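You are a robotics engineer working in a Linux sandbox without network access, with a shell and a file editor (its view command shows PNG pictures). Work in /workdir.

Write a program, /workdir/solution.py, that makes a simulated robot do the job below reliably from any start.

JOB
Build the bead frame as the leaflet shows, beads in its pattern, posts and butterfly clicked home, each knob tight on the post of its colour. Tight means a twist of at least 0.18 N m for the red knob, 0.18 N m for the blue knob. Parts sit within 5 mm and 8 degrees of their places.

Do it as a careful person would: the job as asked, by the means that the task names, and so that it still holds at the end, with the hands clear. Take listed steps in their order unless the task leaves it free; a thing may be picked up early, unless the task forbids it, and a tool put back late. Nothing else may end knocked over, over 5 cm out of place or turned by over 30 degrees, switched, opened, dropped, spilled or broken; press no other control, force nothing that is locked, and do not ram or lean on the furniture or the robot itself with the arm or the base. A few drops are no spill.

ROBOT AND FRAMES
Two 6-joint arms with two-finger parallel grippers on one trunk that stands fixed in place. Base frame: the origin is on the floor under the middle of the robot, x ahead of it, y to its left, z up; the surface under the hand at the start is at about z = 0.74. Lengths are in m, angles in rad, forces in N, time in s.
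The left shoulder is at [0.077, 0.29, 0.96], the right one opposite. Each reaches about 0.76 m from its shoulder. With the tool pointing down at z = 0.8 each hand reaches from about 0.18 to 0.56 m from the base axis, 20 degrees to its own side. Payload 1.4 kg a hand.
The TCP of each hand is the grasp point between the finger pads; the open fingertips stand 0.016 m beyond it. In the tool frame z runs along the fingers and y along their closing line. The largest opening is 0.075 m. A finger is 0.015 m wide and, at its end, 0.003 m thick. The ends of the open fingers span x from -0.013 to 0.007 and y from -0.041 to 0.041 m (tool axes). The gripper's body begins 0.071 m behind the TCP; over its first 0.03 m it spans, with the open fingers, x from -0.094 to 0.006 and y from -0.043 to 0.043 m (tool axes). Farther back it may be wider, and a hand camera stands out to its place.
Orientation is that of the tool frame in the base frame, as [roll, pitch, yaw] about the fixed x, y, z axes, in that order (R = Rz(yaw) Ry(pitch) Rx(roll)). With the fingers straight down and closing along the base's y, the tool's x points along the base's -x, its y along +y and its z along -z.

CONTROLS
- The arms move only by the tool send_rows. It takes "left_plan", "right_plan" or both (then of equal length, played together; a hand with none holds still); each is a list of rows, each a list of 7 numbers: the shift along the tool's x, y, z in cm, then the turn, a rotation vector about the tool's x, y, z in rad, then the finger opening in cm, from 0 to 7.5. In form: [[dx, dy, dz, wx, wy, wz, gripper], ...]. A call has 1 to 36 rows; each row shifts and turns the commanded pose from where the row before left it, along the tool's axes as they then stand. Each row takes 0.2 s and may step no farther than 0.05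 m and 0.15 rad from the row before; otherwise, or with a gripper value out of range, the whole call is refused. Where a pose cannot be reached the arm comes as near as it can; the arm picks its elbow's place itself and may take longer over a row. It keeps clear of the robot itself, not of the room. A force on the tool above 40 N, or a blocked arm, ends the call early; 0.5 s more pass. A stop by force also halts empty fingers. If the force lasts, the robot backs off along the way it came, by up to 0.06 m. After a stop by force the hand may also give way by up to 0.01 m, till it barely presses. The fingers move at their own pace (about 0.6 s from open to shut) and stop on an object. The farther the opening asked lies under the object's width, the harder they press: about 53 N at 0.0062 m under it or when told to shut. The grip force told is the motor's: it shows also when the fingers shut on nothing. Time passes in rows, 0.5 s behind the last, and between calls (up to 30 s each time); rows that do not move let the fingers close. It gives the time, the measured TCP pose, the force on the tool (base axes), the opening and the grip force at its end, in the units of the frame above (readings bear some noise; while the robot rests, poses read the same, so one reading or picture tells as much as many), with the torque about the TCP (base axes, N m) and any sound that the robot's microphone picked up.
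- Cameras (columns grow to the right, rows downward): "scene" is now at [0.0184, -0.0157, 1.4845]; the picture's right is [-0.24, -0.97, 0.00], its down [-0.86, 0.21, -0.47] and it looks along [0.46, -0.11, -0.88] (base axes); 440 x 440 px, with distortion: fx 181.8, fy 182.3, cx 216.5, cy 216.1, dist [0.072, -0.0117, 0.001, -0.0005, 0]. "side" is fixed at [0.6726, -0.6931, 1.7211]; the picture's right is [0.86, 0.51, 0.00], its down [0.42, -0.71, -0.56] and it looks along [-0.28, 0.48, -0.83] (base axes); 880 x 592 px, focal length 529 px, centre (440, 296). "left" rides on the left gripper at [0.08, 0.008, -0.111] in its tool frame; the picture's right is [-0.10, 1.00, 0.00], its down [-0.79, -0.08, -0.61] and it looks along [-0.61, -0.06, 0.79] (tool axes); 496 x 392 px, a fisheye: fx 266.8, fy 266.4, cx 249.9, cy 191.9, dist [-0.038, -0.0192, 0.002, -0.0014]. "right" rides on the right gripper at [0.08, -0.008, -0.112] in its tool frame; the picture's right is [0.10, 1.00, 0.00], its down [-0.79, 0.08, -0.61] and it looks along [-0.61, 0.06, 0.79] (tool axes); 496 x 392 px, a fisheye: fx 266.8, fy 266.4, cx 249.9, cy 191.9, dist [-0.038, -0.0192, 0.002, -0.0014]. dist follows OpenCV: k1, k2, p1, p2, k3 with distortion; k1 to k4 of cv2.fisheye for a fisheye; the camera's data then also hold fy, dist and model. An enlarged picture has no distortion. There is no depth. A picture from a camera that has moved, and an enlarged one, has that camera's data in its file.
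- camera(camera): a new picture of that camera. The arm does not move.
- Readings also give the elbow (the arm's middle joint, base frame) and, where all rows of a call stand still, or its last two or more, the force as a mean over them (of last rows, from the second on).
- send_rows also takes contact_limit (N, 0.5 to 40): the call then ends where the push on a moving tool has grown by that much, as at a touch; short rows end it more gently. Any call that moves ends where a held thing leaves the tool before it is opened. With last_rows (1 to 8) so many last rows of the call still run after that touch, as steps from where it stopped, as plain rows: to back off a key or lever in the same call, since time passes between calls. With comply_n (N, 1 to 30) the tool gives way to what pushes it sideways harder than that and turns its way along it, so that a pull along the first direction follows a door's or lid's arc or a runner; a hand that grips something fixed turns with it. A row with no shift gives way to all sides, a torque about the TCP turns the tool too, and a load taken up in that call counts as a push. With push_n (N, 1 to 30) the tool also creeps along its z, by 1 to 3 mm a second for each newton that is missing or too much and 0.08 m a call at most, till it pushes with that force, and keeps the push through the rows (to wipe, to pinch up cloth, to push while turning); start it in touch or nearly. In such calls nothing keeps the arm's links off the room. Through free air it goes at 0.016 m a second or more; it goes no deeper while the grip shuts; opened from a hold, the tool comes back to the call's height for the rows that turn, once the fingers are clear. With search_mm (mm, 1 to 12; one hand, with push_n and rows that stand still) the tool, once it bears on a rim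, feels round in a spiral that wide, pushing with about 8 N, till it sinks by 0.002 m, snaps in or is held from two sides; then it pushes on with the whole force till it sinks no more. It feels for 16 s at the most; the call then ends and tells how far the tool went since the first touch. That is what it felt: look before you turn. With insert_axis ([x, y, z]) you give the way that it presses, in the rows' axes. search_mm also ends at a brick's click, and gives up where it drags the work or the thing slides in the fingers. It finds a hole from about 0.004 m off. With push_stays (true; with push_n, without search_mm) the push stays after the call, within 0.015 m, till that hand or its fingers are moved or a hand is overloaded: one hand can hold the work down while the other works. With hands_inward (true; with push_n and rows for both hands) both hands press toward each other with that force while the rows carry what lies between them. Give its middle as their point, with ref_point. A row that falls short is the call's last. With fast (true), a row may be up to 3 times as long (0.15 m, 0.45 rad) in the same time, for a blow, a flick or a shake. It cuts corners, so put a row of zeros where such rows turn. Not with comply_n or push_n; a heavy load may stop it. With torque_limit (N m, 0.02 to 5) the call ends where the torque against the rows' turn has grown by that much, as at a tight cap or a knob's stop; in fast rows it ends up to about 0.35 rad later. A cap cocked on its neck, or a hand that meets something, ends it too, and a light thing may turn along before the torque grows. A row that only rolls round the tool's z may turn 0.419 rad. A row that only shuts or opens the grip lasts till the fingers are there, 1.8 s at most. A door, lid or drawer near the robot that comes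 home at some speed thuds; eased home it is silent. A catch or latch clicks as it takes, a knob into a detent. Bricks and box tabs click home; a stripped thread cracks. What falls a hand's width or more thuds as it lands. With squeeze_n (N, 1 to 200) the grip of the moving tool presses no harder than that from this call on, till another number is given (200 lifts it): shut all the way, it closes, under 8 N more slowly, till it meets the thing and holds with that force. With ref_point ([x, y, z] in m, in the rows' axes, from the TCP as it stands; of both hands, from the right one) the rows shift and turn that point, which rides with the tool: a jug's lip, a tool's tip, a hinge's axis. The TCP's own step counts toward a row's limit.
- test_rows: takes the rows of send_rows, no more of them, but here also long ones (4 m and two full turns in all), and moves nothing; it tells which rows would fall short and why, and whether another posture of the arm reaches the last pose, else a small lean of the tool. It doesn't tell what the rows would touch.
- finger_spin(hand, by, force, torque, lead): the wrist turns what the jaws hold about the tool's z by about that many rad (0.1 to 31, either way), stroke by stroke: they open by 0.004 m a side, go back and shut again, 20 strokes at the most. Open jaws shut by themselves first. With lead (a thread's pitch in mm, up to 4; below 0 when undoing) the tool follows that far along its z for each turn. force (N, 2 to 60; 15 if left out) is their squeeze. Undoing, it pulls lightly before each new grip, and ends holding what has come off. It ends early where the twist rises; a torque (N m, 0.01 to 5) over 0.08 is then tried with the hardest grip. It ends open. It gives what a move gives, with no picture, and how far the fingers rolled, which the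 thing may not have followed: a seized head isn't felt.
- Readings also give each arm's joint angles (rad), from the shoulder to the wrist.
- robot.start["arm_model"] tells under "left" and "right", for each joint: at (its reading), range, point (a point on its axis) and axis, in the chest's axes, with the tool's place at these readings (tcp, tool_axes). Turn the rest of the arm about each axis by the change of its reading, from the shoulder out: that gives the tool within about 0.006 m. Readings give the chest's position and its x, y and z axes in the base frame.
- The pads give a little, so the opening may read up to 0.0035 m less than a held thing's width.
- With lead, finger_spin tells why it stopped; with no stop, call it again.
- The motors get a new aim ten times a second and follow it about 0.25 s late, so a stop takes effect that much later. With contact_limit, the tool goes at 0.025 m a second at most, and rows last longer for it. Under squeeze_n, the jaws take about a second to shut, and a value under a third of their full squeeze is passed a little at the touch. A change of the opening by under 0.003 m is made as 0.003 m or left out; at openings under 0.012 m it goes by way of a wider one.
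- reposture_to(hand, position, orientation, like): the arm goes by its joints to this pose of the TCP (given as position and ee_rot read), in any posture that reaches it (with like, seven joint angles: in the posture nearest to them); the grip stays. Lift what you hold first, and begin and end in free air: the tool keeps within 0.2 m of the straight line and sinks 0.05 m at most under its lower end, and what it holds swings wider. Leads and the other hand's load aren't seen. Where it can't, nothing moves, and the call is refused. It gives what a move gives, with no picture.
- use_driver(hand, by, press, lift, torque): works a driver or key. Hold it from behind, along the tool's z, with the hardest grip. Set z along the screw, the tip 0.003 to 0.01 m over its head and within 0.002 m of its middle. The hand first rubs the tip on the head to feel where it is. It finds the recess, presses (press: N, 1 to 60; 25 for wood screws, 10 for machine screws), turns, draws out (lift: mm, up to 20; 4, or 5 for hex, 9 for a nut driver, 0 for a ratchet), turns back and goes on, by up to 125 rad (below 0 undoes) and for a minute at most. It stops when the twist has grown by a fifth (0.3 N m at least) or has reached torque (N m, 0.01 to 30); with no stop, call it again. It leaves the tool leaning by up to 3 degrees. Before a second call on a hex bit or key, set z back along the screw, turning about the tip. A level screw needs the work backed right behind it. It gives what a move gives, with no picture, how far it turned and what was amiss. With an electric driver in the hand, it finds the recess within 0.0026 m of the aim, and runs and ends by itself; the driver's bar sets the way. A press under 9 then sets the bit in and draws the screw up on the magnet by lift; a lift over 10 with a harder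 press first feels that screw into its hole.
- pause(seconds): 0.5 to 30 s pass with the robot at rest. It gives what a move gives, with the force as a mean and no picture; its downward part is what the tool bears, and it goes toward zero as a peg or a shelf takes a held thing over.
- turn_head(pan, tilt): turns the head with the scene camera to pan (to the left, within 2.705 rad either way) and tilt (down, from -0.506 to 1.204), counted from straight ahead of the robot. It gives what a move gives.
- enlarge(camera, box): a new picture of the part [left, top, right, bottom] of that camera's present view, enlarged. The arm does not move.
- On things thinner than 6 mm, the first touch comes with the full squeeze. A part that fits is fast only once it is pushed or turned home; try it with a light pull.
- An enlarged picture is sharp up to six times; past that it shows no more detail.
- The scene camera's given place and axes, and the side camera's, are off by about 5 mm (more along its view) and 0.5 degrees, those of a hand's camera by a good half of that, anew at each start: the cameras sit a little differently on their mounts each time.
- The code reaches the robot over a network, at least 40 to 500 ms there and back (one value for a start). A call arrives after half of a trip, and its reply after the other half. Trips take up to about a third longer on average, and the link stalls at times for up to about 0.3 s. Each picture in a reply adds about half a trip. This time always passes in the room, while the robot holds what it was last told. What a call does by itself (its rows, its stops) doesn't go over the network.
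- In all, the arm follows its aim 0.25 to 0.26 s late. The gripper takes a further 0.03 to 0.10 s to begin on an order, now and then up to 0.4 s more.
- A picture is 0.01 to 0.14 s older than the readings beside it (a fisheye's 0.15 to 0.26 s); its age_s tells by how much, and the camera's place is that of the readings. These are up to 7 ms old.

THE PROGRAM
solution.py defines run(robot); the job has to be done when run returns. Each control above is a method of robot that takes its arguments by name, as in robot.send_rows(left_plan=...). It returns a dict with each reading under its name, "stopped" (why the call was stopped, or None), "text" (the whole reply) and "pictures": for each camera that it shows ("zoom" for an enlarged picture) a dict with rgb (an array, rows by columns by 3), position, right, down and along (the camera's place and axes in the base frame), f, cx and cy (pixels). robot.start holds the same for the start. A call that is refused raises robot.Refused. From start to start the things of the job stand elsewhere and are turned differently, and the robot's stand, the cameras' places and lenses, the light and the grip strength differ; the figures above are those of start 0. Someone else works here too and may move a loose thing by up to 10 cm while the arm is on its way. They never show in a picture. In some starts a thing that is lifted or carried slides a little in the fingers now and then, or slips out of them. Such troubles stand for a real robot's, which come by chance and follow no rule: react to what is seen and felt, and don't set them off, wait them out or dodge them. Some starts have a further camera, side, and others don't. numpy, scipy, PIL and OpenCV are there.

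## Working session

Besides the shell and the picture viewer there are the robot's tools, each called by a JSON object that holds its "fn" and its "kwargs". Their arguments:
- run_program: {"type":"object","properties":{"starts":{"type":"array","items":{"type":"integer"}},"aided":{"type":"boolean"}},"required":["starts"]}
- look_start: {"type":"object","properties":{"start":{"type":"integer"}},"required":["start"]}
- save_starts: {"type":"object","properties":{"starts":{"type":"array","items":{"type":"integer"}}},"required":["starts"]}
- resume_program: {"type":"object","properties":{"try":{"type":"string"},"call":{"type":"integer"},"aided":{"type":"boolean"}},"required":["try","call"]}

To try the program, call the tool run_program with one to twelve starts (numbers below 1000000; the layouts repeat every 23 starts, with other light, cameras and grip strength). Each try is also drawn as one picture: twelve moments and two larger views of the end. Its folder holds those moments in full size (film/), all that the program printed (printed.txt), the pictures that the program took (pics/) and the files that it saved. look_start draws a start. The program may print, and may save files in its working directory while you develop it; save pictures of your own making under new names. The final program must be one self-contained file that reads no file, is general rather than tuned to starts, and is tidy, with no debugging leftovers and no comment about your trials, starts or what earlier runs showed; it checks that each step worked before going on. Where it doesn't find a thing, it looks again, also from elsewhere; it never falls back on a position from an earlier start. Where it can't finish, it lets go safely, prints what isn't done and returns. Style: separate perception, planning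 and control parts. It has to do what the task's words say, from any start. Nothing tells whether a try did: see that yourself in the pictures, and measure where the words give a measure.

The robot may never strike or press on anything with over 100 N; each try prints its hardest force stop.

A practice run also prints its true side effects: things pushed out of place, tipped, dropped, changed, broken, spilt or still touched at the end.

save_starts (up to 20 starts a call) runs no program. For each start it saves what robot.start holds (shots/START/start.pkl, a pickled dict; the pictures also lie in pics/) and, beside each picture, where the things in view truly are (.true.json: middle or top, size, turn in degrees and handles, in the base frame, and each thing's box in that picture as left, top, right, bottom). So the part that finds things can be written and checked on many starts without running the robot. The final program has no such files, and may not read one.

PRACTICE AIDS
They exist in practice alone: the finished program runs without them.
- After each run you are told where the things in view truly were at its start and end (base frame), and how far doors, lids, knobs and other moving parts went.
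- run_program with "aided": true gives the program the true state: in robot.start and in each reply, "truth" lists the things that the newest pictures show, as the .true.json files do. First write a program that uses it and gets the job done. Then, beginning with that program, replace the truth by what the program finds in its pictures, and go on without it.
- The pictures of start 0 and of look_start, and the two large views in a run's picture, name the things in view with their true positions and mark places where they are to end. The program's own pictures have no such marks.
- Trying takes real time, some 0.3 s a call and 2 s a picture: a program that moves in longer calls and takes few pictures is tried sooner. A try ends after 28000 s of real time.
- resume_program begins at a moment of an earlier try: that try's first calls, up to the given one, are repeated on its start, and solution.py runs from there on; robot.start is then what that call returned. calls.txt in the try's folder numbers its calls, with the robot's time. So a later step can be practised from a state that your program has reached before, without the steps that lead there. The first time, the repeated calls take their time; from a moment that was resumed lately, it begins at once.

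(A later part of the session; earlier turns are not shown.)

```bash
cd /workdir && cat src/f_planning.py
```

```text
# ======================================================================================
# Planning: clearances, paths, grasps, and where to put things.
# ======================================================================================

ROOMY, TIGHT = 0.013, 0.0015             # clearance in free moves, and the least next to a part
SPARE = 0.009                            # between an open finger and the part it is about to take
JOINT_LEVERS = np.array([0.45, 0.45, 0.35, 0.22, 0.16, 0.12])
FINGER_SKIN = np.vstack([skin(gripper_solids("left", 0)[2:3], 0.006), skin(gripper_solids("left", 0)[3:4], 0.010)])
HAND_SKIN = {hand: np.vstack([skin(gripper_solids(hand, 0)[4:6], 0.013), skin(gripper_solids(hand, 0)[6:], 0.008)])
             for hand in SIDES}
TRUNK = {hand: trunk_bodies(hand) for hand in SIDES}


def slack(joints):
    """How far the nearest joint is from the end of its range."""
    return np.minimum(joints - JOINT_RANGE[:, 0], JOINT_RANGE[:, 1] - joints).min(-1)


def strain(joints):
    """A cost for postures near the ends of the joints' ranges; infinite beyond them."""
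    margin = slack(joints)
    return np.where(margin > 0.06, 3 * np.clip(1 - margin / 0.3, 0, 1) ** 2, np.inf)


def raised(poses, height):
    return shift(z=height) @ poses


class Room:
    """What one arm has to keep clear of, with its fingers so far open and perhaps a load (thing, pose in the tool)."""

    def __init__(self, hand, things, opening, load=None, margin=ROOMY):
        self.hand, self.margin, self.far = hand, margin, margin + 0.012
        finger = FINGER_SKIN + Y * opening / 2
        self.points = np.vstack([finger, finger * (1, -1, 1), HAND_SKIN[hand]]
                                + ([apply(load[1], load[0].shape.skin)] if load else []))
        self.bodies = bodies_of(things) + TRUNK[hand]
        boxes = np.array([apply(pose, solid.bounds) for pose, solid in self.bodies])
        self.low, self.high = boxes.min(1) - self.far, boxes.max(1) + self.far

    def clearance(self, joints):
        """The distance to the nearest obstacle for each posture."""
        tools, (_, elbow, end, wrist) = forward(self.hand, joints)
        links = np.stack([elbow + (end - elbow) * t for t in (0.3, 0.5, 0.7, 0.85, 1)] + [(end + wrist) / 2, wrist], 1)
        least = np.full(len(joints), self.far)
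        for points, radius in ((apply(tools, self.points), 0.0), (links, 0.045)):
            low, high = points.min(1) - radius, points.max(1) + radius
            least = np.minimum(least, low[:, 2] - TABLE)
            close = ((low[None] < self.high[:, None]) & (high[None] > self.low[:, None])).all(-1)
            for i in np.flatnonzero(close.any(1)):
                (pose, solid), rows = self.bodies[i], np.flatnonzero(close[i])
                some = points[rows]
                row, column = np.nonzero(((some > self.low[i] - radius) & (some < self.high[i] + radius)).all(-1))
                np.minimum.at(least, rows[row], solid.distance(apply(inverse(pose), some[row, column])) - radius)
        return least

    def clearance_at(self, tools):
        """The same for tool poses; negative where one is out of reach."""
        joints = solve_joints(self.hand, np.reshape(tools, (-1, 4, 4)))
        return np.where(slack(joints) > 0.05, self.clearance(joints), -1)

    def way_out(self, tool, least=0.03, ways=None):
        """The end of a straight move from a tight place into the open, or None."""
        back = -tool[:3, 2]
        steps = np.r_[0, 0.006, np.arange(0.012, 0.14, 0.012)]
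        for way in ways or (back, Z, unit(back + Z), unit(back + tool[:3, 0]), tool[:3, 0]):
            tools = np.array([frame(way * step) @ tool for step in steps])
            clear = self.clearance_at(tools[:7])
            if not (clear[-1] > ROOMY and least <= steps[6]) and clear[1:].min() > 0:
                clear = np.r_[clear, self.clearance_at(tools[7:])]
            passable = np.cumprod(clear >= min(clear[0] - 0.0005, 0.003)) > 0
            free = np.flatnonzero(passable & (clear > ROOMY) & (steps[:len(clear)] >= least))
            if len(free):
                return tools[free[0]]
        return None

    def path(self, start, goal):
        """Postures that lead from start to goal through the open, or None."""
        ends = self.clearance(np.array([start, goal])) - 0.001

        def free(joints):
            allowed = np.full(len(joints), self.margin)
            for end, clear in zip((start, goal), ends):
                allowed = np.minimum(allowed, clear + 0.15 * np.linalg.norm((joints - end) * JOINT_LEVERS, axis=1))
            return self.clearance(joints) >= allowed

        def passable(a, b):
            joints = np.linspace(a, b, int(np.linalg.norm((a - b) * JOINT_LEVERS) / 0.010) + 2)
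            return free(joints[2::5]).all() and free(joints).all() if len(joints) > 2 else True

        if passable(start, goal):
            return np.array([start, goal])
        random = np.random.default_rng(0)
        nodes, verdicts = np.array([start, goal]), {(0, 1): False}
        for scatter in (0.15, 0.25, 0.35, 0.5, 0.7):
            more = start + (goal - start) * np.clip(random.uniform(-0.2, 1.2, (90, 1)), 0, 1)
            more = more + random.normal(size=more.shape) * scatter * (0.7, 1, 1, 1, 0.5, 1)
            more = more[slack(more) > 0.1]
            nodes = np.vstack([nodes, more[self.clearance(more) > self.margin + 0.005]]) if len(more) else nodes
            lengths = np.linalg.norm((nodes[:, None] - nodes) * JOINT_LEVERS, axis=2) + 0.02
            for _ in range(70):
                for (i, j), good in verdicts.items():
                    lengths[i, j] = lengths[j, i] = lengths[i, j] * good
                before = dijkstra(lengths, indices=0, return_predecessors=True)[1]
                if before[1] < 0:
                    break
                route = [1]
                while route[0] != 0:
                    route.insert(0, before[route[0]])
                for edge in (tuple(sorted(pair)) for pair in zip(route, route[1:])):
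                    if edge not in verdicts:
                        verdicts[edge] = passable(nodes[edge[0]], nodes[edge[1]])
                    if not verdicts[edge]:
                        break
                else:
                    return nodes[route]
        return None


@functools.lru_cache
def grasps_of(kind):
    """All ways to hold a part: the tool's poses in its frame, the widths between the pads, and costs."""
    poses, widths, costs = [], [], []
    angles = np.arange(0, 360, 5) * DEG
    for (point, axis, width, cost), sign in itertools.product(SHAPES[kind].pinches, (1, -1)):
        down = -Z if abs(axis[2]) < 0.5 else X
        axes = np.c_[np.cross(sign * axis, down), sign * axis, down] @ spins(1, angles)
        for short, extra in ((0, 0), (0.005, 0.4), (0.009, 1.5), (0.0125, 3)):
            poses += [frame(point - short * a[:, 2], a) for a in axes]
            widths += [width] * len(axes)
            costs += [cost + extra] * len(axes)
    return np.array(poses), np.array(widths), np.array(costs)


def slant_cost(tools):
    slant = np.arccos(np.clip(-tools[..., 2, 2], -1, 1))
    return np.where(slant < 70 * DEG, slant ** 2, np.inf)


class Goal:
    """Where a part is to go: its equal end poses, how far above them it comes in, and how far it may slide down."""

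    def __init__(self, poses, rise, slide=0.0, upright_tool=False, costs=None):
        self.poses, self.rise, self.slide, self.upright_tool = np.array(poses), rise, slide, upright_tool
        self.costs = np.zeros(len(poses)) if costs is None else np.array(costs)


class Transfer:
    """A plan to take a thing with one hand and bring it to one of a goal's poses."""

    def __init__(self, cost, hand, thing, grasp, width, end):
        self.cost, self.hand, self.thing, self.grasp, self.width, self.end = cost, hand, thing, grasp, width, end


def opening_for(width, spare=SPARE):
    return min(WIDEST, width + 2 * spare)


def lift_height(thing):
    """How far a thing must rise to come free of the table, or of the stand it is in."""
    in_stand = thing.kind in STAND_DEPTH and lean(thing.pose) < 0.5
    return STAND_DEPTH[thing.kind] + 0.016 if in_stand else 0.024


def tightness(clearance):
    return 3 * max(0, 1 - clearance / 0.008) ** 2 if clearance > TIGHT else np.inf


class Planner:
    """Chooses hand and grasp for one thing among the others."""

    def __init__(self, thing, others):
        self.thing, self.others = thing, others
        self.grasps, self.widths, self.costs = grasps_of(thing.kind)
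        self.taking, self.placing = {}, {}

    def taking_cost(self, hand, index):
        """The cost of the tightness around a grasp where the thing is now."""
        if (hand, index) not in self.taking:
            tool, width = self.thing.pose @ self.grasps[index], self.widths[index]
            room = Room(hand, self.others + [self.thing], opening_for(width))
            cost = tightness(room.clearance_at(tool)[0] + (0.002 if width > 0.058 else 0))
            if cost < np.inf:
                lifted = between(tool, raised(tool, lift_height(self.thing)), 2)
                if Room(hand, self.others, width).clearance_at(lifted).min() < TIGHT or room.way_out(tool) is None:
                    cost = np.inf
            self.taking[hand, index] = cost
        return self.taking[hand, index]

    def descent(self, hand, grasp, width, end, goal):
        """The cost of bringing the thing down to an end pose, and how far above it the hand has to let go."""
        tool = end @ grasp
        key = (hand, width, goal.rise) + tuple(np.round(tool[:3].ravel(), 4) + 0.0)
        if key not in self.placing:
            heights = np.linspace(goal.rise + 0.008, 0, int(goal.rise / 0.008) + 2)
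            room = Room(hand, self.others, opening_for(width, 0.005))
            clear = room.clearance_at(np.array([raised(tool, h) for h in heights]))
            limits = np.where(heights <= goal.slide, 0.005, TIGHT) if goal.slide else TIGHT
            count = int(np.cumprod(clear > limits).sum())
            cost, above = np.inf, heights[max(count - 1, 0)]
            if count and above <= goal.slide:
                placed = Thing(self.thing.kind, end)
                if Room(hand, self.others + [placed], opening_for(width, 0.005)).way_out(raised(tool, above), 0.01) is not None:
                    cost = tightness(clear[:count].min()) + 25 * above
            self.placing[key] = cost, above
        return self.placing[key]

    def end_costs(self, hand, grasps, goal):
        """The costs of posture for each grasp (rows) at each of the goal's poses (columns)."""
        tools = goal.poses[None] @ grasps[:, None]
        costs = slant_cost(tools) + goal.costs
        if goal.upright_tool:
            costs[-tools[..., 2, 2] < np.cos(3 * DEG)] = np.inf
        some = np.isfinite(costs)
        costs[some] += np.maximum(*(strain(solve_joints(hand, raised(tools[some], h))) for h in (goal.slide, goal.rise + 0.012)))
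        return costs

    def transfer(self, goal, hands=SIDES, effort=250):
        """The best direct way to bring the thing to the goal, or None."""
        options = []
        tools = self.thing.pose @ self.grasps
        for hand in hands:
            costs = self.costs + slant_cost(tools)
            usable = np.flatnonzero(np.isfinite(costs) & (tools[:, 2, 3] + 0.016 * tools[:, 2, 2] > TABLE + TIGHT))
            costs[usable] += np.maximum(*(strain(solve_joints(hand, raised(tools[usable], h))) for h in (0, lift_height(self.thing))))
            usable = usable[np.isfinite(costs[usable])]
            totals = costs[usable, None] + self.end_costs(hand, self.grasps[usable], goal)
            options += [(totals[i, j], hand, usable[i], j) for i, j in zip(*np.nonzero(np.isfinite(totals)))]
        best, spent = None, len(self.taking) + len(self.placing)
        for cost, hand, index, j in sorted(options):
            work = len(self.taking) + len(self.placing) - spent
            if best and (cost + 25 * max(0, goal.slide - 0.04) > best.cost - 0.1 or work > effort / 3) or work > effort:
                break
            cost += self.taking_cost(hand, index)
            if cost < (best.cost if best else np.inf):
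                cost += self.descent(hand, self.grasps[index], self.widths[index], goal.poses[j], goal)[0]
                if cost < (best.cost if best else np.inf):
                    best = Transfer(cost, hand, self.thing, self.grasps[index], self.widths[index], goal.poses[j])
        return best

    def best_end(self, hand, grasp, width, goal):
        """The goal's pose that suits a thing already held by this grasp, or None."""
        costs = self.end_costs(hand, grasp[None], goal)[0]
        totals = [(costs[j] + self.descent(hand, grasp, width, goal.poses[j], goal)[0], j)
                  for j in np.argsort(costs)[:16] if costs[j] < np.inf]
        return goal.poses[min(totals)[1]] if totals and min(totals)[0] < np.inf else None


HOVER = 0.004                            # a part waits this far above the place where it first touches
RAIL_SEAT = BASE_TOP - TENON + POST_TOP
ROD_TOP = BASE_TOP - ROD_DEPTH + ROD_LENGTH
KNOB_REACH = 0.355                       # from the shoulder, for a hand that points straight down on a knob


class Step:
    """One part to build in: its seat on the base, and how far it goes down from its first touch."""

    def __init__(self, kind, x, z, depth, slide=0.0):
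        self.kind, self.seat, self.depth, self.slide = kind, shift(x, 0, z), depth, slide

    def goal(self, base):
        return Goal(base @ self.seat @ SHAPES[self.kind].twins, self.depth + HOVER, self.slide, "knob" in self.kind)


def building_steps(pattern):
    """The leaflet's steps in their order."""
    steps = [Step("rod", x, BASE_TOP - ROD_DEPTH, ROD_DEPTH) for x in ROD_PLACES]
    for layer, kinds in enumerate(pattern):
        z = BASE_TOP + layer * BEAD_HEIGHT
        steps += [Step(kind, x, z, ROD_TOP - z, ROD_TOP - z - 0.025) for kind, x in zip(kinds, ROD_PLACES)]
    steps += [Step(colour + " post", x, BASE_TOP - TENON, TENON) for colour, x in POST_PLACES.items()]
    steps += [Step("rail", 0, RAIL_SEAT, STUD_TOP - POST_TOP)]
    steps += [Step(colour + " knob", x, RAIL_SEAT + RAIL_HEIGHT, STUD_TOP - POST_TOP - RAIL_HEIGHT)
              for colour, x in POST_PLACES.items()]
    return steps + [Step("butterfly", 0, RAIL_SEAT + RAIL_HEIGHT - PEG, PEG)]


def reaches(points):
    """The level distances of points from the left and the right shoulder."""
    return np.stack([np.linalg.norm(np.asarray(points)[..., :2] - shoulder(hand)[:2], axis=-1) for hand in SIDES], -1)


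class Floor:
    """A map of how far each cell of the table is from each thing, and from the table's edge."""

    def __init__(self, things, table):
        self.things, self.table = things, table
        self.distances = [self.distance_map(thing) for thing in things]

    @staticmethod
    def cells(points):
        return (points[..., :2] - MAP_CORNER) / CELL

    def distance_map(self, thing):
        free = np.ones(MAP_SIZE[::-1], np.float32)
        for pose, solid in thing.bodies():
            hull = cv2.convexHull(self.cells(apply(pose, solid.corners)).astype(np.float32))
            paint(MAP_SIZE, hull[:, 0], 0, free)
        return cv2.distanceTransform(free.astype(np.uint8), cv2.DIST_L2, 5) * CELL

    def room(self, shape, poses):
        """For each pose of the shape: its distance from each thing, and from the table's edge."""
        level = shape.skin[np.unique(np.round(apply(poses[0], shape.skin)[:, :2] / 0.012), axis=0, return_index=True)[1]]
        points = apply(poses, level)[..., :2]
        column, row = np.moveaxis(np.clip(np.round(self.cells(points)).astype(int), 0, np.array(MAP_SIZE) - 1), -1, 0)
        edge = np.minimum(points - self.table[0], self.table[1] - points).min((1, 2))
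        return np.array([distance[row, column].min(1) for distance in self.distances]).T, edge


def building_sites(base, things, table):
    """Poses for the base from which the arms can do every step, the best first, each with the things in its way."""
    others = [thing for thing in things if thing is not base]
    poses = np.array([flat(x, y, yaw * DEG) for yaw in (90, 75, 105, 60, 120) for x in np.arange(0.28, 0.401, 0.01)
                      for y in np.arange(-0.34, 0.341, 0.015)])
    poses = poses @ turn(Z * np.pi * (base.pose[1, 0] < 0))
    floor = Floor(others, table)
    room, edge = floor.room(base.shape, poses)
    fixed = np.array([thing.kind in ("stand", "leaflet") or thing.kind in STAND_DEPTH for thing in others])
    in_way = (room < np.where(fixed, 0.015, 0.020)) | (floor.room(SHAPES["rail"], poses)[0] < 0.06) & ~fixed
    posts = reaches(apply(poses, np.outer(list(POST_PLACES.values()), X)))
    rods = reaches(apply(poses, np.outer(ROD_PLACES, X))).max(1)
    costs = in_way.sum(1) + 2 * np.abs(poses[:, 0, 0]) + 30 * np.clip(posts.min(2).max(1) - 0.325, 0, 1)
    costs += 40 * np.clip(0.035 - edge, 0, 1) + 40 * np.clip(0.05 - room[:, fixed].min(1), 0, 1)
    for thing in others:
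        taking = reaches(thing.centre)
        placing = posts.max(1) if "post" in thing.kind else rods
        if thing.kind not in ("stand", "leaflet") and "knob" not in thing.kind:
            effort = 5 * np.clip(taking - 0.55, 0, 1) + 5 * np.clip(placing - 0.42, 0, 1)
            costs += np.minimum(np.where((taking < 0.68) & (placing < 0.60), effort, np.inf).min(1), 1.5 + 3 * (thing.kind in STAND_DEPTH))
    costs[(edge < 0.012) | (in_way & fixed).any(1) | (posts.min(2).max(1) > KNOB_REACH) | (posts.min((1, 2)) < 0.22)] = np.inf
    return [(poses[i], [thing for thing, hit in zip(others, in_way[i]) if hit]) for i in np.argsort(costs) if costs[i] < np.inf]


def stopover(thing, others, table, goal, keep_clear=()):
    """A transfer to a free place on the table from which the thing can go on to the goal, or at least nearer to that."""
    shape, planner = thing.shape, Planner(thing, others)
    floor = Floor(others + list(keep_clear), table)
    places = np.array([(x, y) for x in np.arange(0.22, 0.62, 0.02) for y in np.arange(-0.8, 0.6, 0.02)])
    tall = np.array([apply(other.pose, other.shape.corners)[:, 2].max() > TABLE + 0.06 or other in keep_clear
                     for other in floor.things])
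    target = reaches(goal.poses[0, :3, 3])
    onward = (np.abs(reaches(places) - 0.34) * 8 + 10 * np.clip(target - (KNOB_REACH if goal.upright_tool else 0.47), 0, 1) * (
        10 if goal.upright_tool else 1)).min(1)
    giving = (8 * np.clip(reaches(places) - 0.42, 0, 1) + 100 * (reaches(places) > 0.66) + 20 * np.clip(
        reaches(thing.centre) - max(0.6, reaches(thing.centre).min()), 0, 1)).min(1)
    fallback = None
    for rest in sorted(shape.rests, key=lean):
        round_ = lean(rest) < 0.1 and shape.order > 4
        yaws = np.arange(0, 360 / shape.order if lean(rest) < 0.1 else 360, 30) * DEG
        options = []
        for yaw in yaws[:1] if round_ else yaws:
            poses = np.array([shift(*place) for place in places]) @ flat(0, 0, yaw) @ rest
            room, edge = floor.room(shape, poses)
            costs = onward + giving + np.linalg.norm(places - thing.centre[:2], axis=1)
            costs += 60 * np.clip(np.where(tall, 0.075, 0.04) - room, 0, 1).max(1) + 50 * np.clip(0.06 - edge, 0, 1)
            costs[(room < np.where(tall, 0.03, 0.02)).any(1) | (edge < 0.015)] = np.inf
            for _ in range(8):
                options.append((costs.min(), poses[np.argmin(costs)]))
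                costs[np.linalg.norm(places - places[np.argmin(costs)], axis=1) < 0.05] = np.inf
        for cost, pose in sorted(options, key=lambda option: option[0])[:16]:
            plan = cost < 50 and planner.transfer(Goal(pose @ shape.twins, 0.02), effort=80)
            if plan and Planner(Thing(thing.kind, pose), others + list(keep_clear)).transfer(goal, effort=80):
                return plan
            fallback = fallback or plan
    return fallback or None


def lookouts(room, mount, points, things, count, farthest=0.45):
    """Varied postures in the open from which the hand's camera sees most of the points."""
    random, target = np.random.default_rng(0), points.mean(0)
    joints = random.uniform((-1.2, -0.2, 0.8, 0.2, 1.2, -1.5), (1.2, 1.3, 2.2, 1.4, 1.95, 1.5), (6000, 6))
    tools = forward(room.hand, joints)[0]
    cameras = tools @ mount
    rays = target - cameras[:, :3, 3]
    distances = np.linalg.norm(rays, axis=1)
    good = ((unit(rays) * cameras[:, :3, 2]).sum(1) > np.cos(32 * DEG)) & (unit(rays)[:, 2] < -0.5) & (distances > 0.16)
    good &= (tools[:, 2, 2] < -0.6) & (tools[:, 0, 3] > 0.2)
    good = np.flatnonzero(good & (distances < max(farthest, np.min(distances[good], initial=9) + 0.1)))[:250]
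    good = good[room.clearance(joints[good]) > room.margin + 0.005] if len(good) else good
    hand, shares = gripper_solids(room.hand, WIDEST), []
    for i in good:
        seen = unit(apply(inverse(cameras[i]), points))[:, 2] > np.cos(42 * DEG)
        shares.append((seen & ~hidden(cameras[i, :3, 3], points, [(tools[i], s) for s in hand] + bodies_of(things))).mean())
    chosen, shares = [], np.array(shares)
    while len(chosen) < count and shares.max(initial=0) > 0.3:
        apart = np.min([np.linalg.norm((joints[good] - other) * (1, 1, 1, 1, 1, 0.5), axis=1) for other in chosen], 0) if chosen else 0
        best = np.argmax((2 * np.minimum(shares, 0.8) - 2 * distances[good] + np.minimum(apart, 1.0)) - 9 * (shares <= 0.3))
        chosen.append(joints[good[best]])
        shares[best] = 0
    return chosen
```

```bash
cd /workdir && cat src/d_vision.py
```

```text
# ======================================================================================
# Perception: colours, and fitting the outlines of known shapes to pictures.
# ======================================================================================

TINTS = {"red": (0, 16, 0.11, 2), "wood": (27, 10, 0.045, 0.33), "yellow": (45, 10.5, 0.16, 2),
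         "green": (138, 28, 0.075, 2), "blue": (222, 22, 0.08, 2), "purple": (282, 34, 0.06, 2)}
GREY_PATCH = {"scene": np.s_[300:, 100:340], "left": np.s_[270:380, 150:350], "right": np.s_[270:380, 150:350]}
WIDEST_RAY = 52 * DEG


def chroma(rgb):
    r, g, b = np.moveaxis(rgb, -1, 0)
    total = r + g + b + 10
    return (r - (g + b) / 2) / total, 0.866 * (g - b) / total


def tint(rgb, colour):
    """How surely white-balanced pixels have the named colour, from 0 to 1."""
    hue, width, palest, deepest = TINTS[colour]
    x, y = chroma(rgb)
    off = np.abs((np.degrees(np.arctan2(y, x)) - hue + 180) % 360 - 180)
    depth = np.hypot(x, y)
    inside = np.minimum((width - off) / 6, np.minimum(depth - palest, deepest - depth) / 0.04)
    return np.clip(inside + 0.5, 0, 1)


def white_balance(name, picture):
    """Channel gains that make the robot's own body grey."""
    pixels = picture["rgb"][GREY_PATCH[name]].reshape(-1, 3).astype(np.float32)
    pixels = pixels[(pixels.min(1) > 15) & (pixels.max(1) < 235)]
    return 1 / np.median(pixels / pixels.mean(1, keepdims=True), axis=0)


def given_pose(picture):
    axes = np.c_[picture["right"], picture["down"], picture["along"]]
    return frame(picture["position"], Rotation.from_matrix(axes).as_matrix())


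def lens_pixels(picture, points):
    """Where points, in the camera's axes, lie in its full picture."""
    x, y, z = points.T
    radius, k = np.hypot(x, y) + 1e-9, picture["dist"]
    if picture["model"] == "fisheye":
        t = np.minimum(np.arctan2(radius, z), 1.2)
        bent = t * (1 + k[0] * t ** 2 + k[1] * t ** 4 + k[2] * t ** 6 + k[3] * t ** 8)
    else:
        t = np.minimum(radius / np.maximum(z, 1e-3), 1.8)
        bent = t * (1 + k[0] * t ** 2 + k[1] * t ** 4 + k[4] * t ** 6)
    return np.c_[picture["f"] * x * bent / radius + picture["cx"], picture["fy"] * y * bent / radius + picture["cy"]]


class View:
    """A white-balanced picture without distortion. blinds are the robot's bodies that may be in it."""

    def __init__(self, rgb, focal, middle, pose, blinds=(), valid=None):
        self.rgb = cv2.GaussianBlur(rgb.astype(np.float32), (0, 0), 0.7)
        self.focal, self.middle, self.pose, self.blinds = focal, np.array(middle, float), pose, list(blinds)
        self.size = np.array(rgb.shape[1::-1])
        if valid is None:
            columns, rows = np.meshgrid(*(np.arange(n) - m for n, m in zip(self.size, self.middle)))
            valid = np.hypot(columns, rows) < focal * np.tan(WIDEST_RAY) if self.blinds else np.ones(rgb.shape[:2])
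        self.valid = cv2.erode(valid.astype(np.uint8), np.ones((7, 7)), borderValue=0).astype(np.float32)
        self.tints, self.reading = {}, None

    @property
    def eye(self):
        return self.pose[:3, 3]

    @property
    def lens(self):
        return np.array([[self.focal, 0, self.middle[0]], [0, self.focal, self.middle[1]], [0, 0, 1]])

    def local(self, points):
        return (points - self.eye) @ self.pose[:3, :3]

    def pixels(self, points):
        local = self.local(points)
        return local[..., :2] / np.maximum(local[..., 2:], 0.005) * self.focal + self.middle

    def tint(self, colour):
        if colour not in self.tints:
            self.tints[colour] = tint(self.rgb, colour)
        return self.tints[colour]

    def silhouette(self, pose, solid):
        return cv2.convexHull(self.pixels(apply(pose, solid.corners)).astype(np.float32))[:, 0]

    def slopes(self, points, origin):
        """The derivatives of the points' pixels by a nudge about the origin: points x 2 x 6."""
        local = self.local(points)
        rows = (np.eye(3)[:2] - local[:, :2, None] / local[:, None, 2:] * Z) * self.focal / local[:, None, 2:]
        rows = rows @ self.pose[:3, :3].T
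        return np.concatenate([rows, np.cross((points - origin)[:, None], rows)], -1)

    def near(self, bodies, points, pad):
        """Those of the bodies that overlap the points in this picture."""
        pixels = self.pixels(points)
        low, high = pixels.min(0) - pad, pixels.max(0) + pad
        boxes = [self.pixels(apply(pose, solid.bounds)) for pose, solid in bodies]
        return [body for body, box in zip(bodies, boxes) if (box.max(0) > low).all() and (box.min(0) < high).all()]


def sample(image, pixels):
    pixels = np.atleast_2d(pixels).astype(np.float32)
    if pixels.size == 0:
        return np.zeros(pixels.shape[:-1] + image.shape[2:], np.float32)
    grid = pixels if pixels.ndim == 3 else pixels[None]
    values = cv2.remap(image, grid[..., 0], grid[..., 1], cv2.INTER_LINEAR)
    return values if pixels.ndim == 3 else values[0]


def hidden(eye, points, bodies, grow=0.0):
    covered = np.zeros(len(points), bool)
    for pose, solid in bodies:
        back = inverse(pose)
        covered |= solid.hides(apply(back, eye), apply(back, points), grow)
    return covered


def stitch(views, axes, focal, middle, size):
    """Joins views from one place into a single view with the given axes and lens."""
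    joined = View(np.zeros((8, 8, 3)), focal, middle, frame(views[0].eye, axes))
    rgb, best = np.zeros(size[::-1] + (3,), np.float32), np.zeros(size[::-1], np.float32)
    for view in views:
        warp = joined.lens @ axes.T @ view.pose[:3, :3] @ np.linalg.inv(view.lens)
        inset = cv2.distanceTransform(view.valid.astype(np.uint8), cv2.DIST_L1, 3)
        tile, weight = cv2.warpPerspective(view.rgb, warp, size), cv2.warpPerspective(inset, warp, size)
        shared = (weight > 1) & (best > 1)
        if shared.sum() > 200:
            tile *= np.median(rgb[shared].sum(1) / (tile[shared].sum(1) + 1))
        better = weight > best
        rgb[better], best[better] = tile[better], weight[better]
    return View(rgb, focal, middle, joined.pose, views[0].blinds, best > 1)


def spread(pose, shifts, turns, axes=np.eye(3), pivot=None):
    """The nudges of one standard deviation, as columns: along and about the axes through the pivot."""
    arm = np.zeros(3) if pivot is None else pose[:3, 3] - pivot
    return np.block([[axes * shifts, np.cross(axes.T, arm).T * turns], [np.zeros((3, 3)), axes * turns]])


def outline(view, bodies, others):
    """Visible points on the outlines of the coloured bodies: places, pixels, outward normals, colours."""
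    found = []
    for pose, solid in bodies:
        corners = apply(pose, solid.corners)
        depth = view.local(corners)[:, 2]
        if solid.colour is None or depth.min() < 0.01:
            continue
        pixels = view.pixels(corners)
        ring = cv2.convexHull(pixels.astype(np.float32), returnPoints=False)[:, 0]
        a, b = ring, np.roll(ring, -1)
        sides = pixels[b] - pixels[a]
        ends = np.cumsum(np.linalg.norm(sides, axis=1))
        places = np.linspace(0, ends[-1], int(np.clip(ends[-1] / 5, 40, 400)), endpoint=False) + 0.5
        i = np.minimum(np.searchsorted(ends, places), len(ring) - 1)
        t = 1 - (ends[i] - places) / np.linalg.norm(sides[i], axis=1)
        t = (t * depth[a[i]] / (t * depth[a[i]] + (1 - t) * depth[b[i]]))[:, None]
        points = corners[a[i]] * (1 - t) + corners[b[i]] * t
        own = [body for body in bodies if body[1] is not solid or body[0] is not pose]
        alike = [body for body in own + others if body[1].colour == solid.colour]
        clear = sample(view.valid, view.pixels(points)) > 0.99
        clear &= ~hidden(view.eye, points, own, 0.0003) & ~hidden(view.eye, points, others, 0.001)
        clear &= ~hidden(view.eye, view.eye + 4 * (points - view.eye), alike, 0.001)
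        normals = unit(np.c_[sides[i, 1], -sides[i, 0]])
        found.append((points[clear], normals[clear], np.full(clear.sum(), solid.colour)))
    if not found:
        return np.zeros((0, 3)), np.zeros((0, 2)), np.zeros((0, 2)), np.zeros(0, str)
    points, normals, colours = (np.concatenate(column) for column in zip(*found))
    return points, view.pixels(points), normals, colours


def nearest_edges(view, pixels, normals, colours, reach):
    """How far along each normal the colour ends at an edge; nan where there is none."""
    span = int(2 * reach) + 1
    steps = np.arange(-span - 3, span + 4.0)
    strips = sample(view.rgb, pixels[:, None] + normals[:, None] * steps[:, None])
    inside = np.zeros(strips.shape[:2])
    for colour in set(colours):
        inside[colours == colour] = tint(strips[colours == colour], colour)
    contrast = np.linalg.norm(strips[:, 2:] - strips[:, :-2], axis=2)[:, 1:-1]
    merit = np.minimum(contrast[:, 1:-1], 40) * np.clip(inside[:, :-6] - inside[:, 6:], 0, 1)
    steps, row = steps[3:-3], np.arange(len(pixels))
    j = np.argmax(merit * np.exp(-(steps / (2 * reach)) ** 2), 1)
    good = merit[row, j] > 4
    for _ in range(2):
        j = np.clip(j + np.argmax(contrast[row[:, None], j[:, None] + np.arange(3)], 1) - 1, 0, len(steps) - 1)
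    before, peak, after = contrast[row[:, None], j[:, None] + np.arange(3)].T
    offsets = steps[j] + np.clip(0.5 * (before - after) / np.minimum(before - 2 * peak + after, -1e-3), -1, 1)
    return np.where(good, offsets, np.nan)


class Fit:
    """A fitted pose. support is the share of the visible outline that lies on edges."""

    def __init__(self, pose, support, seen, information):
        self.pose, self.support, self.seen, self.information = pose, support, seen, information


def fit_outline(views, solids, pose, doubt, others=(), reach=6.0, start=None):
    """Refines the pose of solids that is known to within doubt (see spread), from their edges."""
    prior, pose = pose, pose if start is None else start
    amount = np.linalg.lstsq(doubt, difference(pose, prior), rcond=None)[0]
    corners = apply(pose, np.vstack([solid.bounds for solid in solids]))
    others = [view.near(list(others) + view.blinds, corners, 3 * reach) for view in views]
    reaches = [reach * 0.6 ** i for i in range(12) if reach * 0.6 ** i > 1.6] + [1.5, 1.2]
    for reach in reaches:
        offsets, slopes = [np.zeros(0)], [np.zeros((0, 6))]
        for view, blockers in zip(views, others):
            points, pixels, normals, colours = outline(view, [(pose, solid) for solid in solids], blockers)
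            if len(points):
                offsets.append(nearest_edges(view, pixels, normals, colours, reach))
                slopes.append(np.einsum("ni,nij->nj", normals, view.slopes(points, pose[:3, 3])))
        offsets, slopes = np.concatenate(offsets), np.vstack(slopes)
        seen, found = len(offsets), ~np.isnan(offsets)
        if found.sum() < 6:
            return Fit(pose, 0.0, seen, np.zeros((6, 6)))
        offsets, slopes, step = offsets[found], slopes[found], np.zeros(6)
        trust = min(1, 40 / len(offsets)) / (0.3 * reach) ** 2
        for i in range(6):
            errors = offsets - slopes @ doubt @ step
            weights = trust / (1 + (errors / (reach * max(0.5, 2 - i / 2))) ** 2) ** 2
            information = slopes.T @ (slopes * weights[:, None])
            step = np.linalg.solve(doubt.T @ information @ doubt + np.eye(6),
                                   doubt.T @ slopes.T @ (weights * offsets) - amount)
        amount = amount + step
        pose = nudged(prior, doubt @ amount)
    scale = views[0].focal / np.linalg.norm(pose[:3, 3] - views[0].eye)
    return Fit(pose, (np.abs(errors) < 1.0 + 0.0004 * scale).sum() / seen, seen, information)


def paint(size, polygon, value, image=None):
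    image = np.zeros(tuple(size[::-1]), np.float32) if image is None else image
    return cv2.fillConvexPoly(image, np.round(np.clip(polygon, -9000, 9000) * 8).astype(np.int32), value, cv2.LINE_8, 3)


def rough_match(view, solids, pose, doubt, others=()):
    """The pose, shifted within its doubt to where the colours in the picture suit it best."""
    corners = apply(pose, np.vstack([solid.corners for solid in solids]))
    slopes = view.slopes(corners.mean(0)[None], pose[:3, 3])[0] @ doubt
    scale, cover = 160 / view.size.max(), slopes @ slopes.T
    size = np.ceil(view.size * scale).astype(int)
    pad = int(np.clip(3.5 * np.sqrt(cover.trace()) * scale, 3, 70))
    known = cv2.resize(view.valid, tuple(size), interpolation=cv2.INTER_AREA)
    for body in view.blinds:
        paint(size, view.silhouette(*body) * scale, 0, known)
    masks = {}
    for solid in solids:
        if solid.colour:
            masks[solid.colour] = paint(size, view.silhouette(pose, solid) * scale, 1, masks.get(solid.colour))
    whole = np.max(list(masks.values()), axis=0)
    merit = 0
    for colour, mask in masks.items():
        evidence = cv2.resize(view.tint(colour), tuple(size), interpolation=cv2.INTER_AREA) - 0.4
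        for other in others:
            if other[1].colour == colour:
                paint(size, view.silhouette(*other) * scale, 0, evidence)
        rim = cv2.dilate(mask, np.ones((7, 7))) * (1 - whole)
        merit = merit + cv2.matchTemplate(np.pad(evidence * known, pad), mask - rim, cv2.TM_CCORR)
    moves = np.stack(np.meshgrid(*[np.arange(-pad, pad + 1)] * 2), -1) / scale
    oddness = np.einsum("abi,ij,abj->ab", moves, np.linalg.inv(cover + np.eye(2)), moves)
    best = np.unravel_index(np.argmax(merit / max(whole.sum(), 1) - 0.004 * oddness), merit.shape)
    return nudged(pose, doubt @ slopes.T @ np.linalg.solve(cover + np.eye(2), moves[best]))


def colour_match(view, thing, others=()):
    """The share of the thing's visible face that has its colour, and the share of it that is visible."""
    right = visible = total = 0
    blockers = view.near(list(others) + view.blinds, apply(thing.pose, thing.shape.corners), 2)
    for solid in thing.shape.solids:
        if solid.colour:
            blend = np.random.default_rng(0).dirichlet(np.full(8, 0.6), 300) @ solid.bounds
            points = apply(thing.pose, blend[solid.distance(blend) < -0.001])
            own = [(thing.pose, other) for other in thing.shape.solids if other.colour != solid.colour]
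            pixels = view.pixels(points)
            clear = (sample(view.valid, pixels) > 0.99) & ~hidden(view.eye, points, blockers + own, 0.0005)
            size = np.ptp(solid.bounds, axis=0).prod() ** (2 / 3) / len(points)
            right += size * tint(sample(view.rgb, pixels[clear]), solid.colour).sum()
            visible, total = visible + size * clear.sum(), total + size * len(points)
    return right / max(visible, 1e-9), visible / total


def hole_match(view, thing, others=()):
    """From -1 to 1: whether the holes that face the camera show dark; 0 if none can be seen."""
    votes = []
    ring = np.linspace(0, 2 * np.pi, 10, endpoint=False)
    for centre, axis, radius in thing.shape.holes:
        u = unit(np.cross(axis, (1, 2, 3)))
        circle = np.outer(np.cos(ring), u) + np.outer(np.sin(ring), np.cross(axis, u))
        inner, outer = (apply(thing.pose, centre + circle * r) for r in (0.45 * radius, 1.3 * radius + 0.003))
        facing = unit(view.eye - inner[0]) @ thing.pose[:3, :3] @ axis
        clear = (sample(view.valid, view.pixels(inner)) > 0.99) & ~hidden(view.eye, inner, list(others) + view.blinds)
        if facing > 0.3 and clear.mean() > 0.5:
            dark, light = (np.median(sample(view.rgb, view.pixels(p[clear])).sum(1)) for p in (inner, outer))
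            votes.append(np.clip((0.75 - dark / (light + 1)) / 0.2, -1, 1))
    return np.mean(votes) if votes else 0.0


class Calibration:
    """Finds the errors of both arms and of the head camera from their views of the base."""

    HEAD_DOUBT = np.r_[0.005, 0.005, 0.008, [0.009] * 3]

    def __init__(self, models):
        self.models, self.head_error = models, np.zeros(6)
        self.places, self.sightings = [], []

    def new_place(self, pose):
        self.places.append(np.r_[pose[:2, 3], heading(pose)])

    def camera_pose(self, name, reading):
        """The true pose of a camera; the reading is an arm's joint angles, or the head camera's given pose."""
        if name == "scene":
            return nudged(reading, self.head_error)
        model = self.models[name]
        return forward(name, model.true_joints(reading))[0] @ model.mount

    def add(self, name, view, fit):
        play = spread(fit.pose, [0.0006] * 3, [0.002] * 3, pivot=view.eye) * (0.3 if name == "scene" else 1)
        noise = np.linalg.inv(fit.information + np.diag([1e3] * 3 + [10] * 3)) + play @ play.T
        weight = np.linalg.inv(np.linalg.cholesky(noise))
        self.sightings.append((name, view.reading, inverse(view.pose) @ fit.pose, weight, len(self.places) - 1))

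    def solve(self):
        """Updates the errors, and returns the base's pose at its newest place."""
        size = len(ArmModel.DOUBT)

        def misses(x):
            for i, model in enumerate(self.models.values()):
                model.errors = ArmModel.EXPECTED + ArmModel.DOUBT * x[i * size:(i + 1) * size]
            self.head_error = self.HEAD_DOUBT * x[2 * size:2 * size + 6]
            self.places = list(places + 0.03 * x[2 * size + 6:].reshape(-1, 3))
            return np.concatenate([weight @ difference(self.camera_pose(name, reading) @ seen, flat(*self.places[place]))
                                   for name, reading, seen, weight, place in self.sightings] + [x])

        places = np.array(self.places)
        start = [(model.errors - ArmModel.EXPECTED) / ArmModel.DOUBT for model in self.models.values()]
        start = np.r_[np.concatenate(start), self.head_error / self.HEAD_DOUBT, np.zeros(places.size)]
        self.misses = misses(least_squares(misses, start, loss="soft_l1", f_scale=2.5, max_nfev=8).x)
        return flat(*self.places[-1])
```

```bash
cd /workdir && cat src/e_survey.py
```

```text
# ======================================================================================
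# Perception: finding the table, the leaflet and the parts in a view from above.
# ======================================================================================

CELL = 0.003
MAP_CORNER, MAP_SIZE = np.array([0.09, -1.02]), (280, 560)        # columns run along x, rows along y
LOOKING_DOWN = np.c_[-Y, -X, -Z]


def top_view(views, pixel=0.0012):
    """Joins views into one that looks straight down on the table."""
    eye = views[0].eye
    far = MAP_CORNER + np.array(MAP_SIZE) * CELL + (0.15, 0.1)
    size = tuple(int(n) for n in ((far - MAP_CORNER + (0, 0.1)) / pixel)[::-1])
    return stitch(views, LOOKING_DOWN, (eye[2] - TABLE) / pixel, ((far - eye[:2]) / pixel)[::-1], size)


def map_points(height):
    x, y = np.meshgrid(*(corner + CELL * np.arange(n) for corner, n in zip(MAP_CORNER, MAP_SIZE)))
    return np.stack([x, y, np.full(x.shape, height)], -1)


def level_map(view, image, height):
    """The image, laid out on the level plane at this height."""
    return sample(image, view.pixels(map_points(height)))


def find_table(view):
    """The lowest and highest x and y of the table top: the stretch of even colour before the robot."""
    x, y = chroma(cv2.blur(level_map(view, view.rgb, TABLE), (3, 3)))
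    points = map_points(TABLE)
    middle = (np.abs(points[..., 0] - 0.42) < 0.12) & (np.abs(points[..., 1] + 0.1) < 0.35)
    alike = np.hypot(x - np.median(x[middle]), y - np.median(y[middle])) < 0.022

    def longest(shares, corner):
        gain = np.r_[0, np.cumsum(shares - 0.35)]
        end = np.argmax(gain - np.minimum.accumulate(gain))
        return corner + CELL * np.argmin(gain[:end + 1]), corner + CELL * end

    across_table = longest(alike[:, middle.any(0)].mean(1), MAP_CORNER[1])
    rows = (points[:, 0, 1] > across_table[0]) & (points[:, 0, 1] < across_table[1])
    return np.array([longest(alike[rows].mean(0), MAP_CORNER[0]), across_table]).T


def rating(view, thing, others, fit):
    """From about 0 to 1: how well the thing at its pose explains the view."""
    colour, visible = colour_match(view, thing, others)
    return fit.support * min(1.0, colour / 0.8) * min(1.0, 0.5 + 1.5 * visible, fit.seen / 12) + 0.15 * (
        hole_match(view, thing, others) - bool(thing.shape.holes)) / 2


def lying_doubt(pose, shape, place, yaw):
    return spread(pose, (place, place, 0.002), (0.01, 0.01, yaw), pivot=apply(pose, shape.centre))


def guesses_on_table(view, kind, rests, known, table):
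    """Poses on the table at which the kind's colour fills its footprint and ends around it."""
    shape, guesses = SHAPES[kind], []
    colour = shape.solids[0].colour
    covered = np.max([view.tint(other) for other in TINTS if other != colour], axis=0)
    evidence = np.maximum(view.tint(colour), 0.3 * covered)
    for body in bodies_of(known) + view.blinds:
        paint(view.size, view.silhouette(*body), 0.0 if body[1].colour in (colour, None) else 0.3, evidence)
    places = map_points(TABLE)[..., :2]
    on_table = ((places > table[0] - 0.01) & (places < table[1] + 0.01)).all(-1)
    for rest in rests:
        corners = apply(rest, np.vstack([solid.corners for solid in shape.solids if solid.colour == colour]))
        low, high = corners[:, 2].min(), corners[:, 2].max()
        filled = np.min([level_map(view, evidence, TABLE + low + (high - low) * t) for t in (0.2, 0.5, 0.8)], axis=0)
        half = int(np.linalg.norm(corners[:, :2], axis=1).max() / CELL) + 5
        oblong = np.ptp(corners[:, 0]) > 1.5 * np.ptp(corners[:, 1])
        yaws = np.linspace(0, np.pi, min(2 * half, 60), endpoint=False) if oblong else np.zeros(1)
        merits = []
        for yaw in yaws:
            footprint = cv2.convexHull((apply(turn(Z * yaw), corners)[:, :2] / CELL + half).astype(np.float32))
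            inside = paint(np.full(2, 2 * half + 1), footprint[:, 0], 1)
            rim = cv2.dilate(inside, np.ones((7, 7))) - cv2.dilate(inside, np.ones((3, 3)))
            merits.append(cv2.filter2D(filled, -1, inside / inside.sum() - rim / rim.sum(), borderType=cv2.BORDER_CONSTANT))
        merit = np.max(merits, axis=0) * on_table
        for _ in range(KIT[kind] + 2):
            row, column = np.unravel_index(np.argmax(merit), merit.shape)
            if merit[row, column] < 0.25:
                break
            yaw = yaws[np.argmax([layer[row, column] for layer in merits])]
            if oblong:
                turns = (0, np.pi) if len(shape.twins) < 48 else (0,)
            elif rest[2, 2] ** 2 > 0.5:
                turns = (0, 30 * DEG, 60 * DEG) if shape.order == 4 else (0,)
            else:
                turns = np.arange(0, 180 if len(shape.twins) > shape.order else 360, 30) * DEG
            guesses += [flat(*places[row, column], yaw + extra) @ rest for extra in turns]
            cv2.circle(merit, (int(column), int(row)), max(8, half // 3), 0, -1)
    return guesses


def guesses_in_stands(view, kind, known):
    """Upright poses along the middle of the stands at which the kind's colour shows."""
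    guesses = []
    for stand in (thing for thing in known if thing.kind == "stand"):
        poses = [stand.pose @ shift(x, 0, STAND_TOP - STAND_DEPTH[kind]) for x in np.arange(-0.09, 0.091, 0.005)]
        merits = np.array([colour_match(view, Thing(kind, pose))[0] for pose in poses])
        for _ in range(KIT[kind]):
            best = np.argmax(np.convolve(merits, (0.3, 1, 0.3), "same"))
            if merits[best] > 0.4:
                guesses.append(poses[best])
            merits[max(0, best - 6):best + 7] = 0
    return guesses


def overlaps(thing, others):
    points = apply(thing.pose, thing.shape.skin)
    return any(solid.distance(apply(inverse(pose), points)).min() < -0.007 for pose, solid in bodies_of(others))


def find_kind(view, kind, count, known, table, fallen=False, least=0.5):
    """Up to count things of this kind in the view, other than the known ones; with fallen, in any rest."""
    shape, others, rated = SHAPES[kind], bodies_of(known), []
    rests = [rest for rest in shape.rests if fallen or lean(rest) == 0]
    guesses = [(pose, known) for pose in guesses_on_table(view, kind, rests, known, table)]
    if kind in STAND_DEPTH:
        guesses += [(pose, [thing for thing in known if thing.kind != "stand"]) for pose in guesses_in_stands(view, kind, known)]
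    for pose, apart in guesses:
        fit = fit_outline([view], shape.solids, pose, lying_doubt(pose, shape, 0.005, 0.3), others, 4.0)
        thing = Thing(kind, fit.pose)
        if fit.support > 0.3 and not overlaps(thing, apart):
            thing.merit = rating(view, thing, others, fit) + 0.05 * (lean(pose) == 0)
            rated.append(thing)
    found = []
    for thing in sorted(rated, key=lambda thing: -thing.merit):
        if thing.merit > least and len(found) < count and not overlaps(thing, found) and all(
                np.linalg.norm(thing.centre - other.centre) > 0.012 for other in found):
            found.append(thing)
    return found


def find_kit(view, known, table, fallen=False):
    """The known things, and as many of the kit's other parts as the view shows."""
    things = list(known)
    for least in (0.35, 0.5):
        for kind, count in KIT.items():
            things = [thing for thing in things if thing in known or thing.kind != kind or thing.merit > 0.8]
            missing = count - sum(thing.kind == kind for thing in things)
            if missing:
                things += find_kind(view, kind, missing, things, table, fallen, least if kind == "stand" else 0.5)
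    return things


# Marks that every leaflet has, in millimetres from its upper left corner: (left, top, right, bottom, darkness).
LEAFLET_MARKS = (
    [(13, 6, 90, 24, 0.55), (100, 6, 196, 24, 0.55), (263, 205, 344, 214, 0.35), (268, 243, 405, 263, 0.55),
     (272, 223, 291, 283, 0.75), (381, 223, 401, 283, 0.75), (146, 214, 155, 259, 0.8), (214, 224, 223, 269, 0.8),
     (163, 231, 206, 262, 0.55), (176, 212, 193, 224, 0.6), (47, 236, 69, 253, 0.6)]
    + [(x, y, x + 7, y + 14, 0.6) for x in (10, 111, 212, 313) for y in (31, 118)] + [(10, 205, 17, 219, 0.6)]
    + [(8, y - 1, 412, y + 1, 0.2) for y in (30, 116, 203, 290)]
    + [(x - 1, 30, x + 1, y, 0.2) for x, y in ((8.5, 290), (109, 290), (210, 203), (311, 203), (411.5, 290))]
    + [(259.5, 203, 261.5, 290, 0.2)])
LEAFLET_BARS = [((15, 71), (102, 86), 11), ((143, 222), (225, 233), 9), ((140, 261), (228, 273), 11),
                ((230, 143), (290, 152), 7)]
# Where the beads are drawn, by layer and rod: in the finished frame, and in the step that adds them.
LEAFLET_BEADS = np.array([[[(168.5, 256.5), (184.5, 259.5), (200.5, 262.0)],
                           [(168.5, 248.0), (184.5, 250.5), (200.5, 253.0)],
                           [(168.5, 239.0), (184.5, 241.0), (200.5, 243.5)]],
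                          [[(244.5, 69.0), (260.0, 72.0), (276.0, 74.0)],
                           [(346.0, 61.0), (361.5, 63.0), (377.0, 66.0)],
                           [(43.5, 146.0), (58.0, 147.0), (72.5, 149.0)]]])


def leaflet_template():
    ink = np.zeros((297, 420), np.float32)
    for left, top, right, bottom, darkness in LEAFLET_MARKS:
        ink[int(top):int(bottom), int(left):int(right)] = darkness
    for start, end, thickness in LEAFLET_BARS:
        cv2.line(ink, start, end, 0.7, thickness)
    return ink


def sheet_picture(view, image, pose, step, margin=0.0):
    """The image on the leaflet's plane, step metres to the pixel, with a margin at either side."""
    corner = (0, SHEET[0] / 2 + margin - step / 2, SHEET[1] - step / 2, 1)
    plane = (inverse(view.pose) @ pose @ SHEET_POSE)[:3] @ np.c_[(0, -step, 0, 0), (0, 0, -step, 0), corner]
    size = round((SHEET[0] + 2 * margin) / step), round(SHEET[1] / step)
    return cv2.warpPerspective(image, view.lens @ plane, size, flags=cv2.INTER_LINEAR | cv2.WARP_INVERSE_MAP)


def ink_of(view, width):
    """How much darker each pixel is than the paper around it."""
    grey = view.rgb.mean(2)
    paper = cv2.morphologyEx(grey, cv2.MORPH_CLOSE, np.ones((width, width)))
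    return 1 - (grey + 1) / (paper + 1)


def find_leaflet(view):
    """The leaflet's pose, and how well its print matches there."""
    ink = ink_of(view, int(0.04 * view.focal))
    blurred = cv2.GaussianBlur(ink, (0, 0), 0.002 * view.focal)
    template = cv2.resize(leaflet_template(), (70, 50), interpolation=cv2.INTER_AREA)
    best = (-1, None)
    for yaw, distance in itertools.product(np.arange(-32, 33, 4) * DEG, np.arange(0.45, 0.86, 0.008)):
        pose = turn(Z * yaw) @ flat(distance, 0, 0)
        strip = sheet_picture(view, blurred, pose, 0.006, 0.6)
        strip[:, ::2] += 0.03                                   # so that blank stretches match nothing
        match = cv2.matchTemplate(strip, template, cv2.TM_CCOEFF_NORMED)[0]
        if match.max() > best[0]:
            best = match.max(), pose @ shift(y=0.6 - 0.006 * np.argmax(match))
    return best[1], best[0]


def read_pattern(view, pose):
    """The kinds of the beads by layer and rod, or None if the print is unclear; also the refined pose."""
    template = cv2.GaussianBlur(leaflet_template(), (0, 0), 1.5)
    ink = cv2.GaussianBlur(ink_of(view, int(0.04 * view.focal)), (0, 0), 0.0012 * view.focal)

    def placed(step):
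        return nudged(pose, np.r_[step[:3], 0, 0, step[3] * 4])

    def mismatch(step):
        seen = sheet_picture(view, ink, placed(step), 0.001)
        return np.r_[(seen - template)[::2, ::2].ravel(), 100 * step[2]]

    pose = placed(least_squares(lambda x: mismatch(x - 1), np.ones(4), diff_step=5e-4, max_nfev=15, x_scale=0.01).x - 1)
    sheet = sheet_picture(view, view.rgb, pose, 0.001)
    votes = np.zeros(LEAFLET_BEADS.shape[:3] + (3,))
    for index in np.ndindex(*votes.shape[:3]):
        u, v = np.round(LEAFLET_BEADS[index]).astype(int)
        around = sheet[v - 25:v + 26, u - 25:u + 26].reshape(-1, 3)
        paper = around[around.sum(1) > np.percentile(around.sum(1), 80)].mean(0) + 1
        x, y = chroma(sheet[v - 2:v + 3, u - 3:u + 4] / paper * 150)
        for k, hue in enumerate(np.array([-3, 42, 135]) * DEG):
            votes[index][k] = np.mean((np.cos(np.arctan2(y, x) - hue) > np.cos((22, 22, 45)[k] * DEG)) * (np.hypot(x, y) > 0.06))
    votes = votes.sum(0)
    kinds = np.array(list(BEAD_COLOURS))[votes.argmax(-1)]
    ranked = np.sort(votes, -1)
    clear = (ranked[..., 2] - ranked[..., 1]).min() > 0.4 and all((kinds == kind).sum() == 3 for kind in BEAD_COLOURS)
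    read_pattern.margin = (ranked[..., 2] - ranked[..., 1]).min(), sheet
    return (kinds.tolist() if clear else None), pose
```

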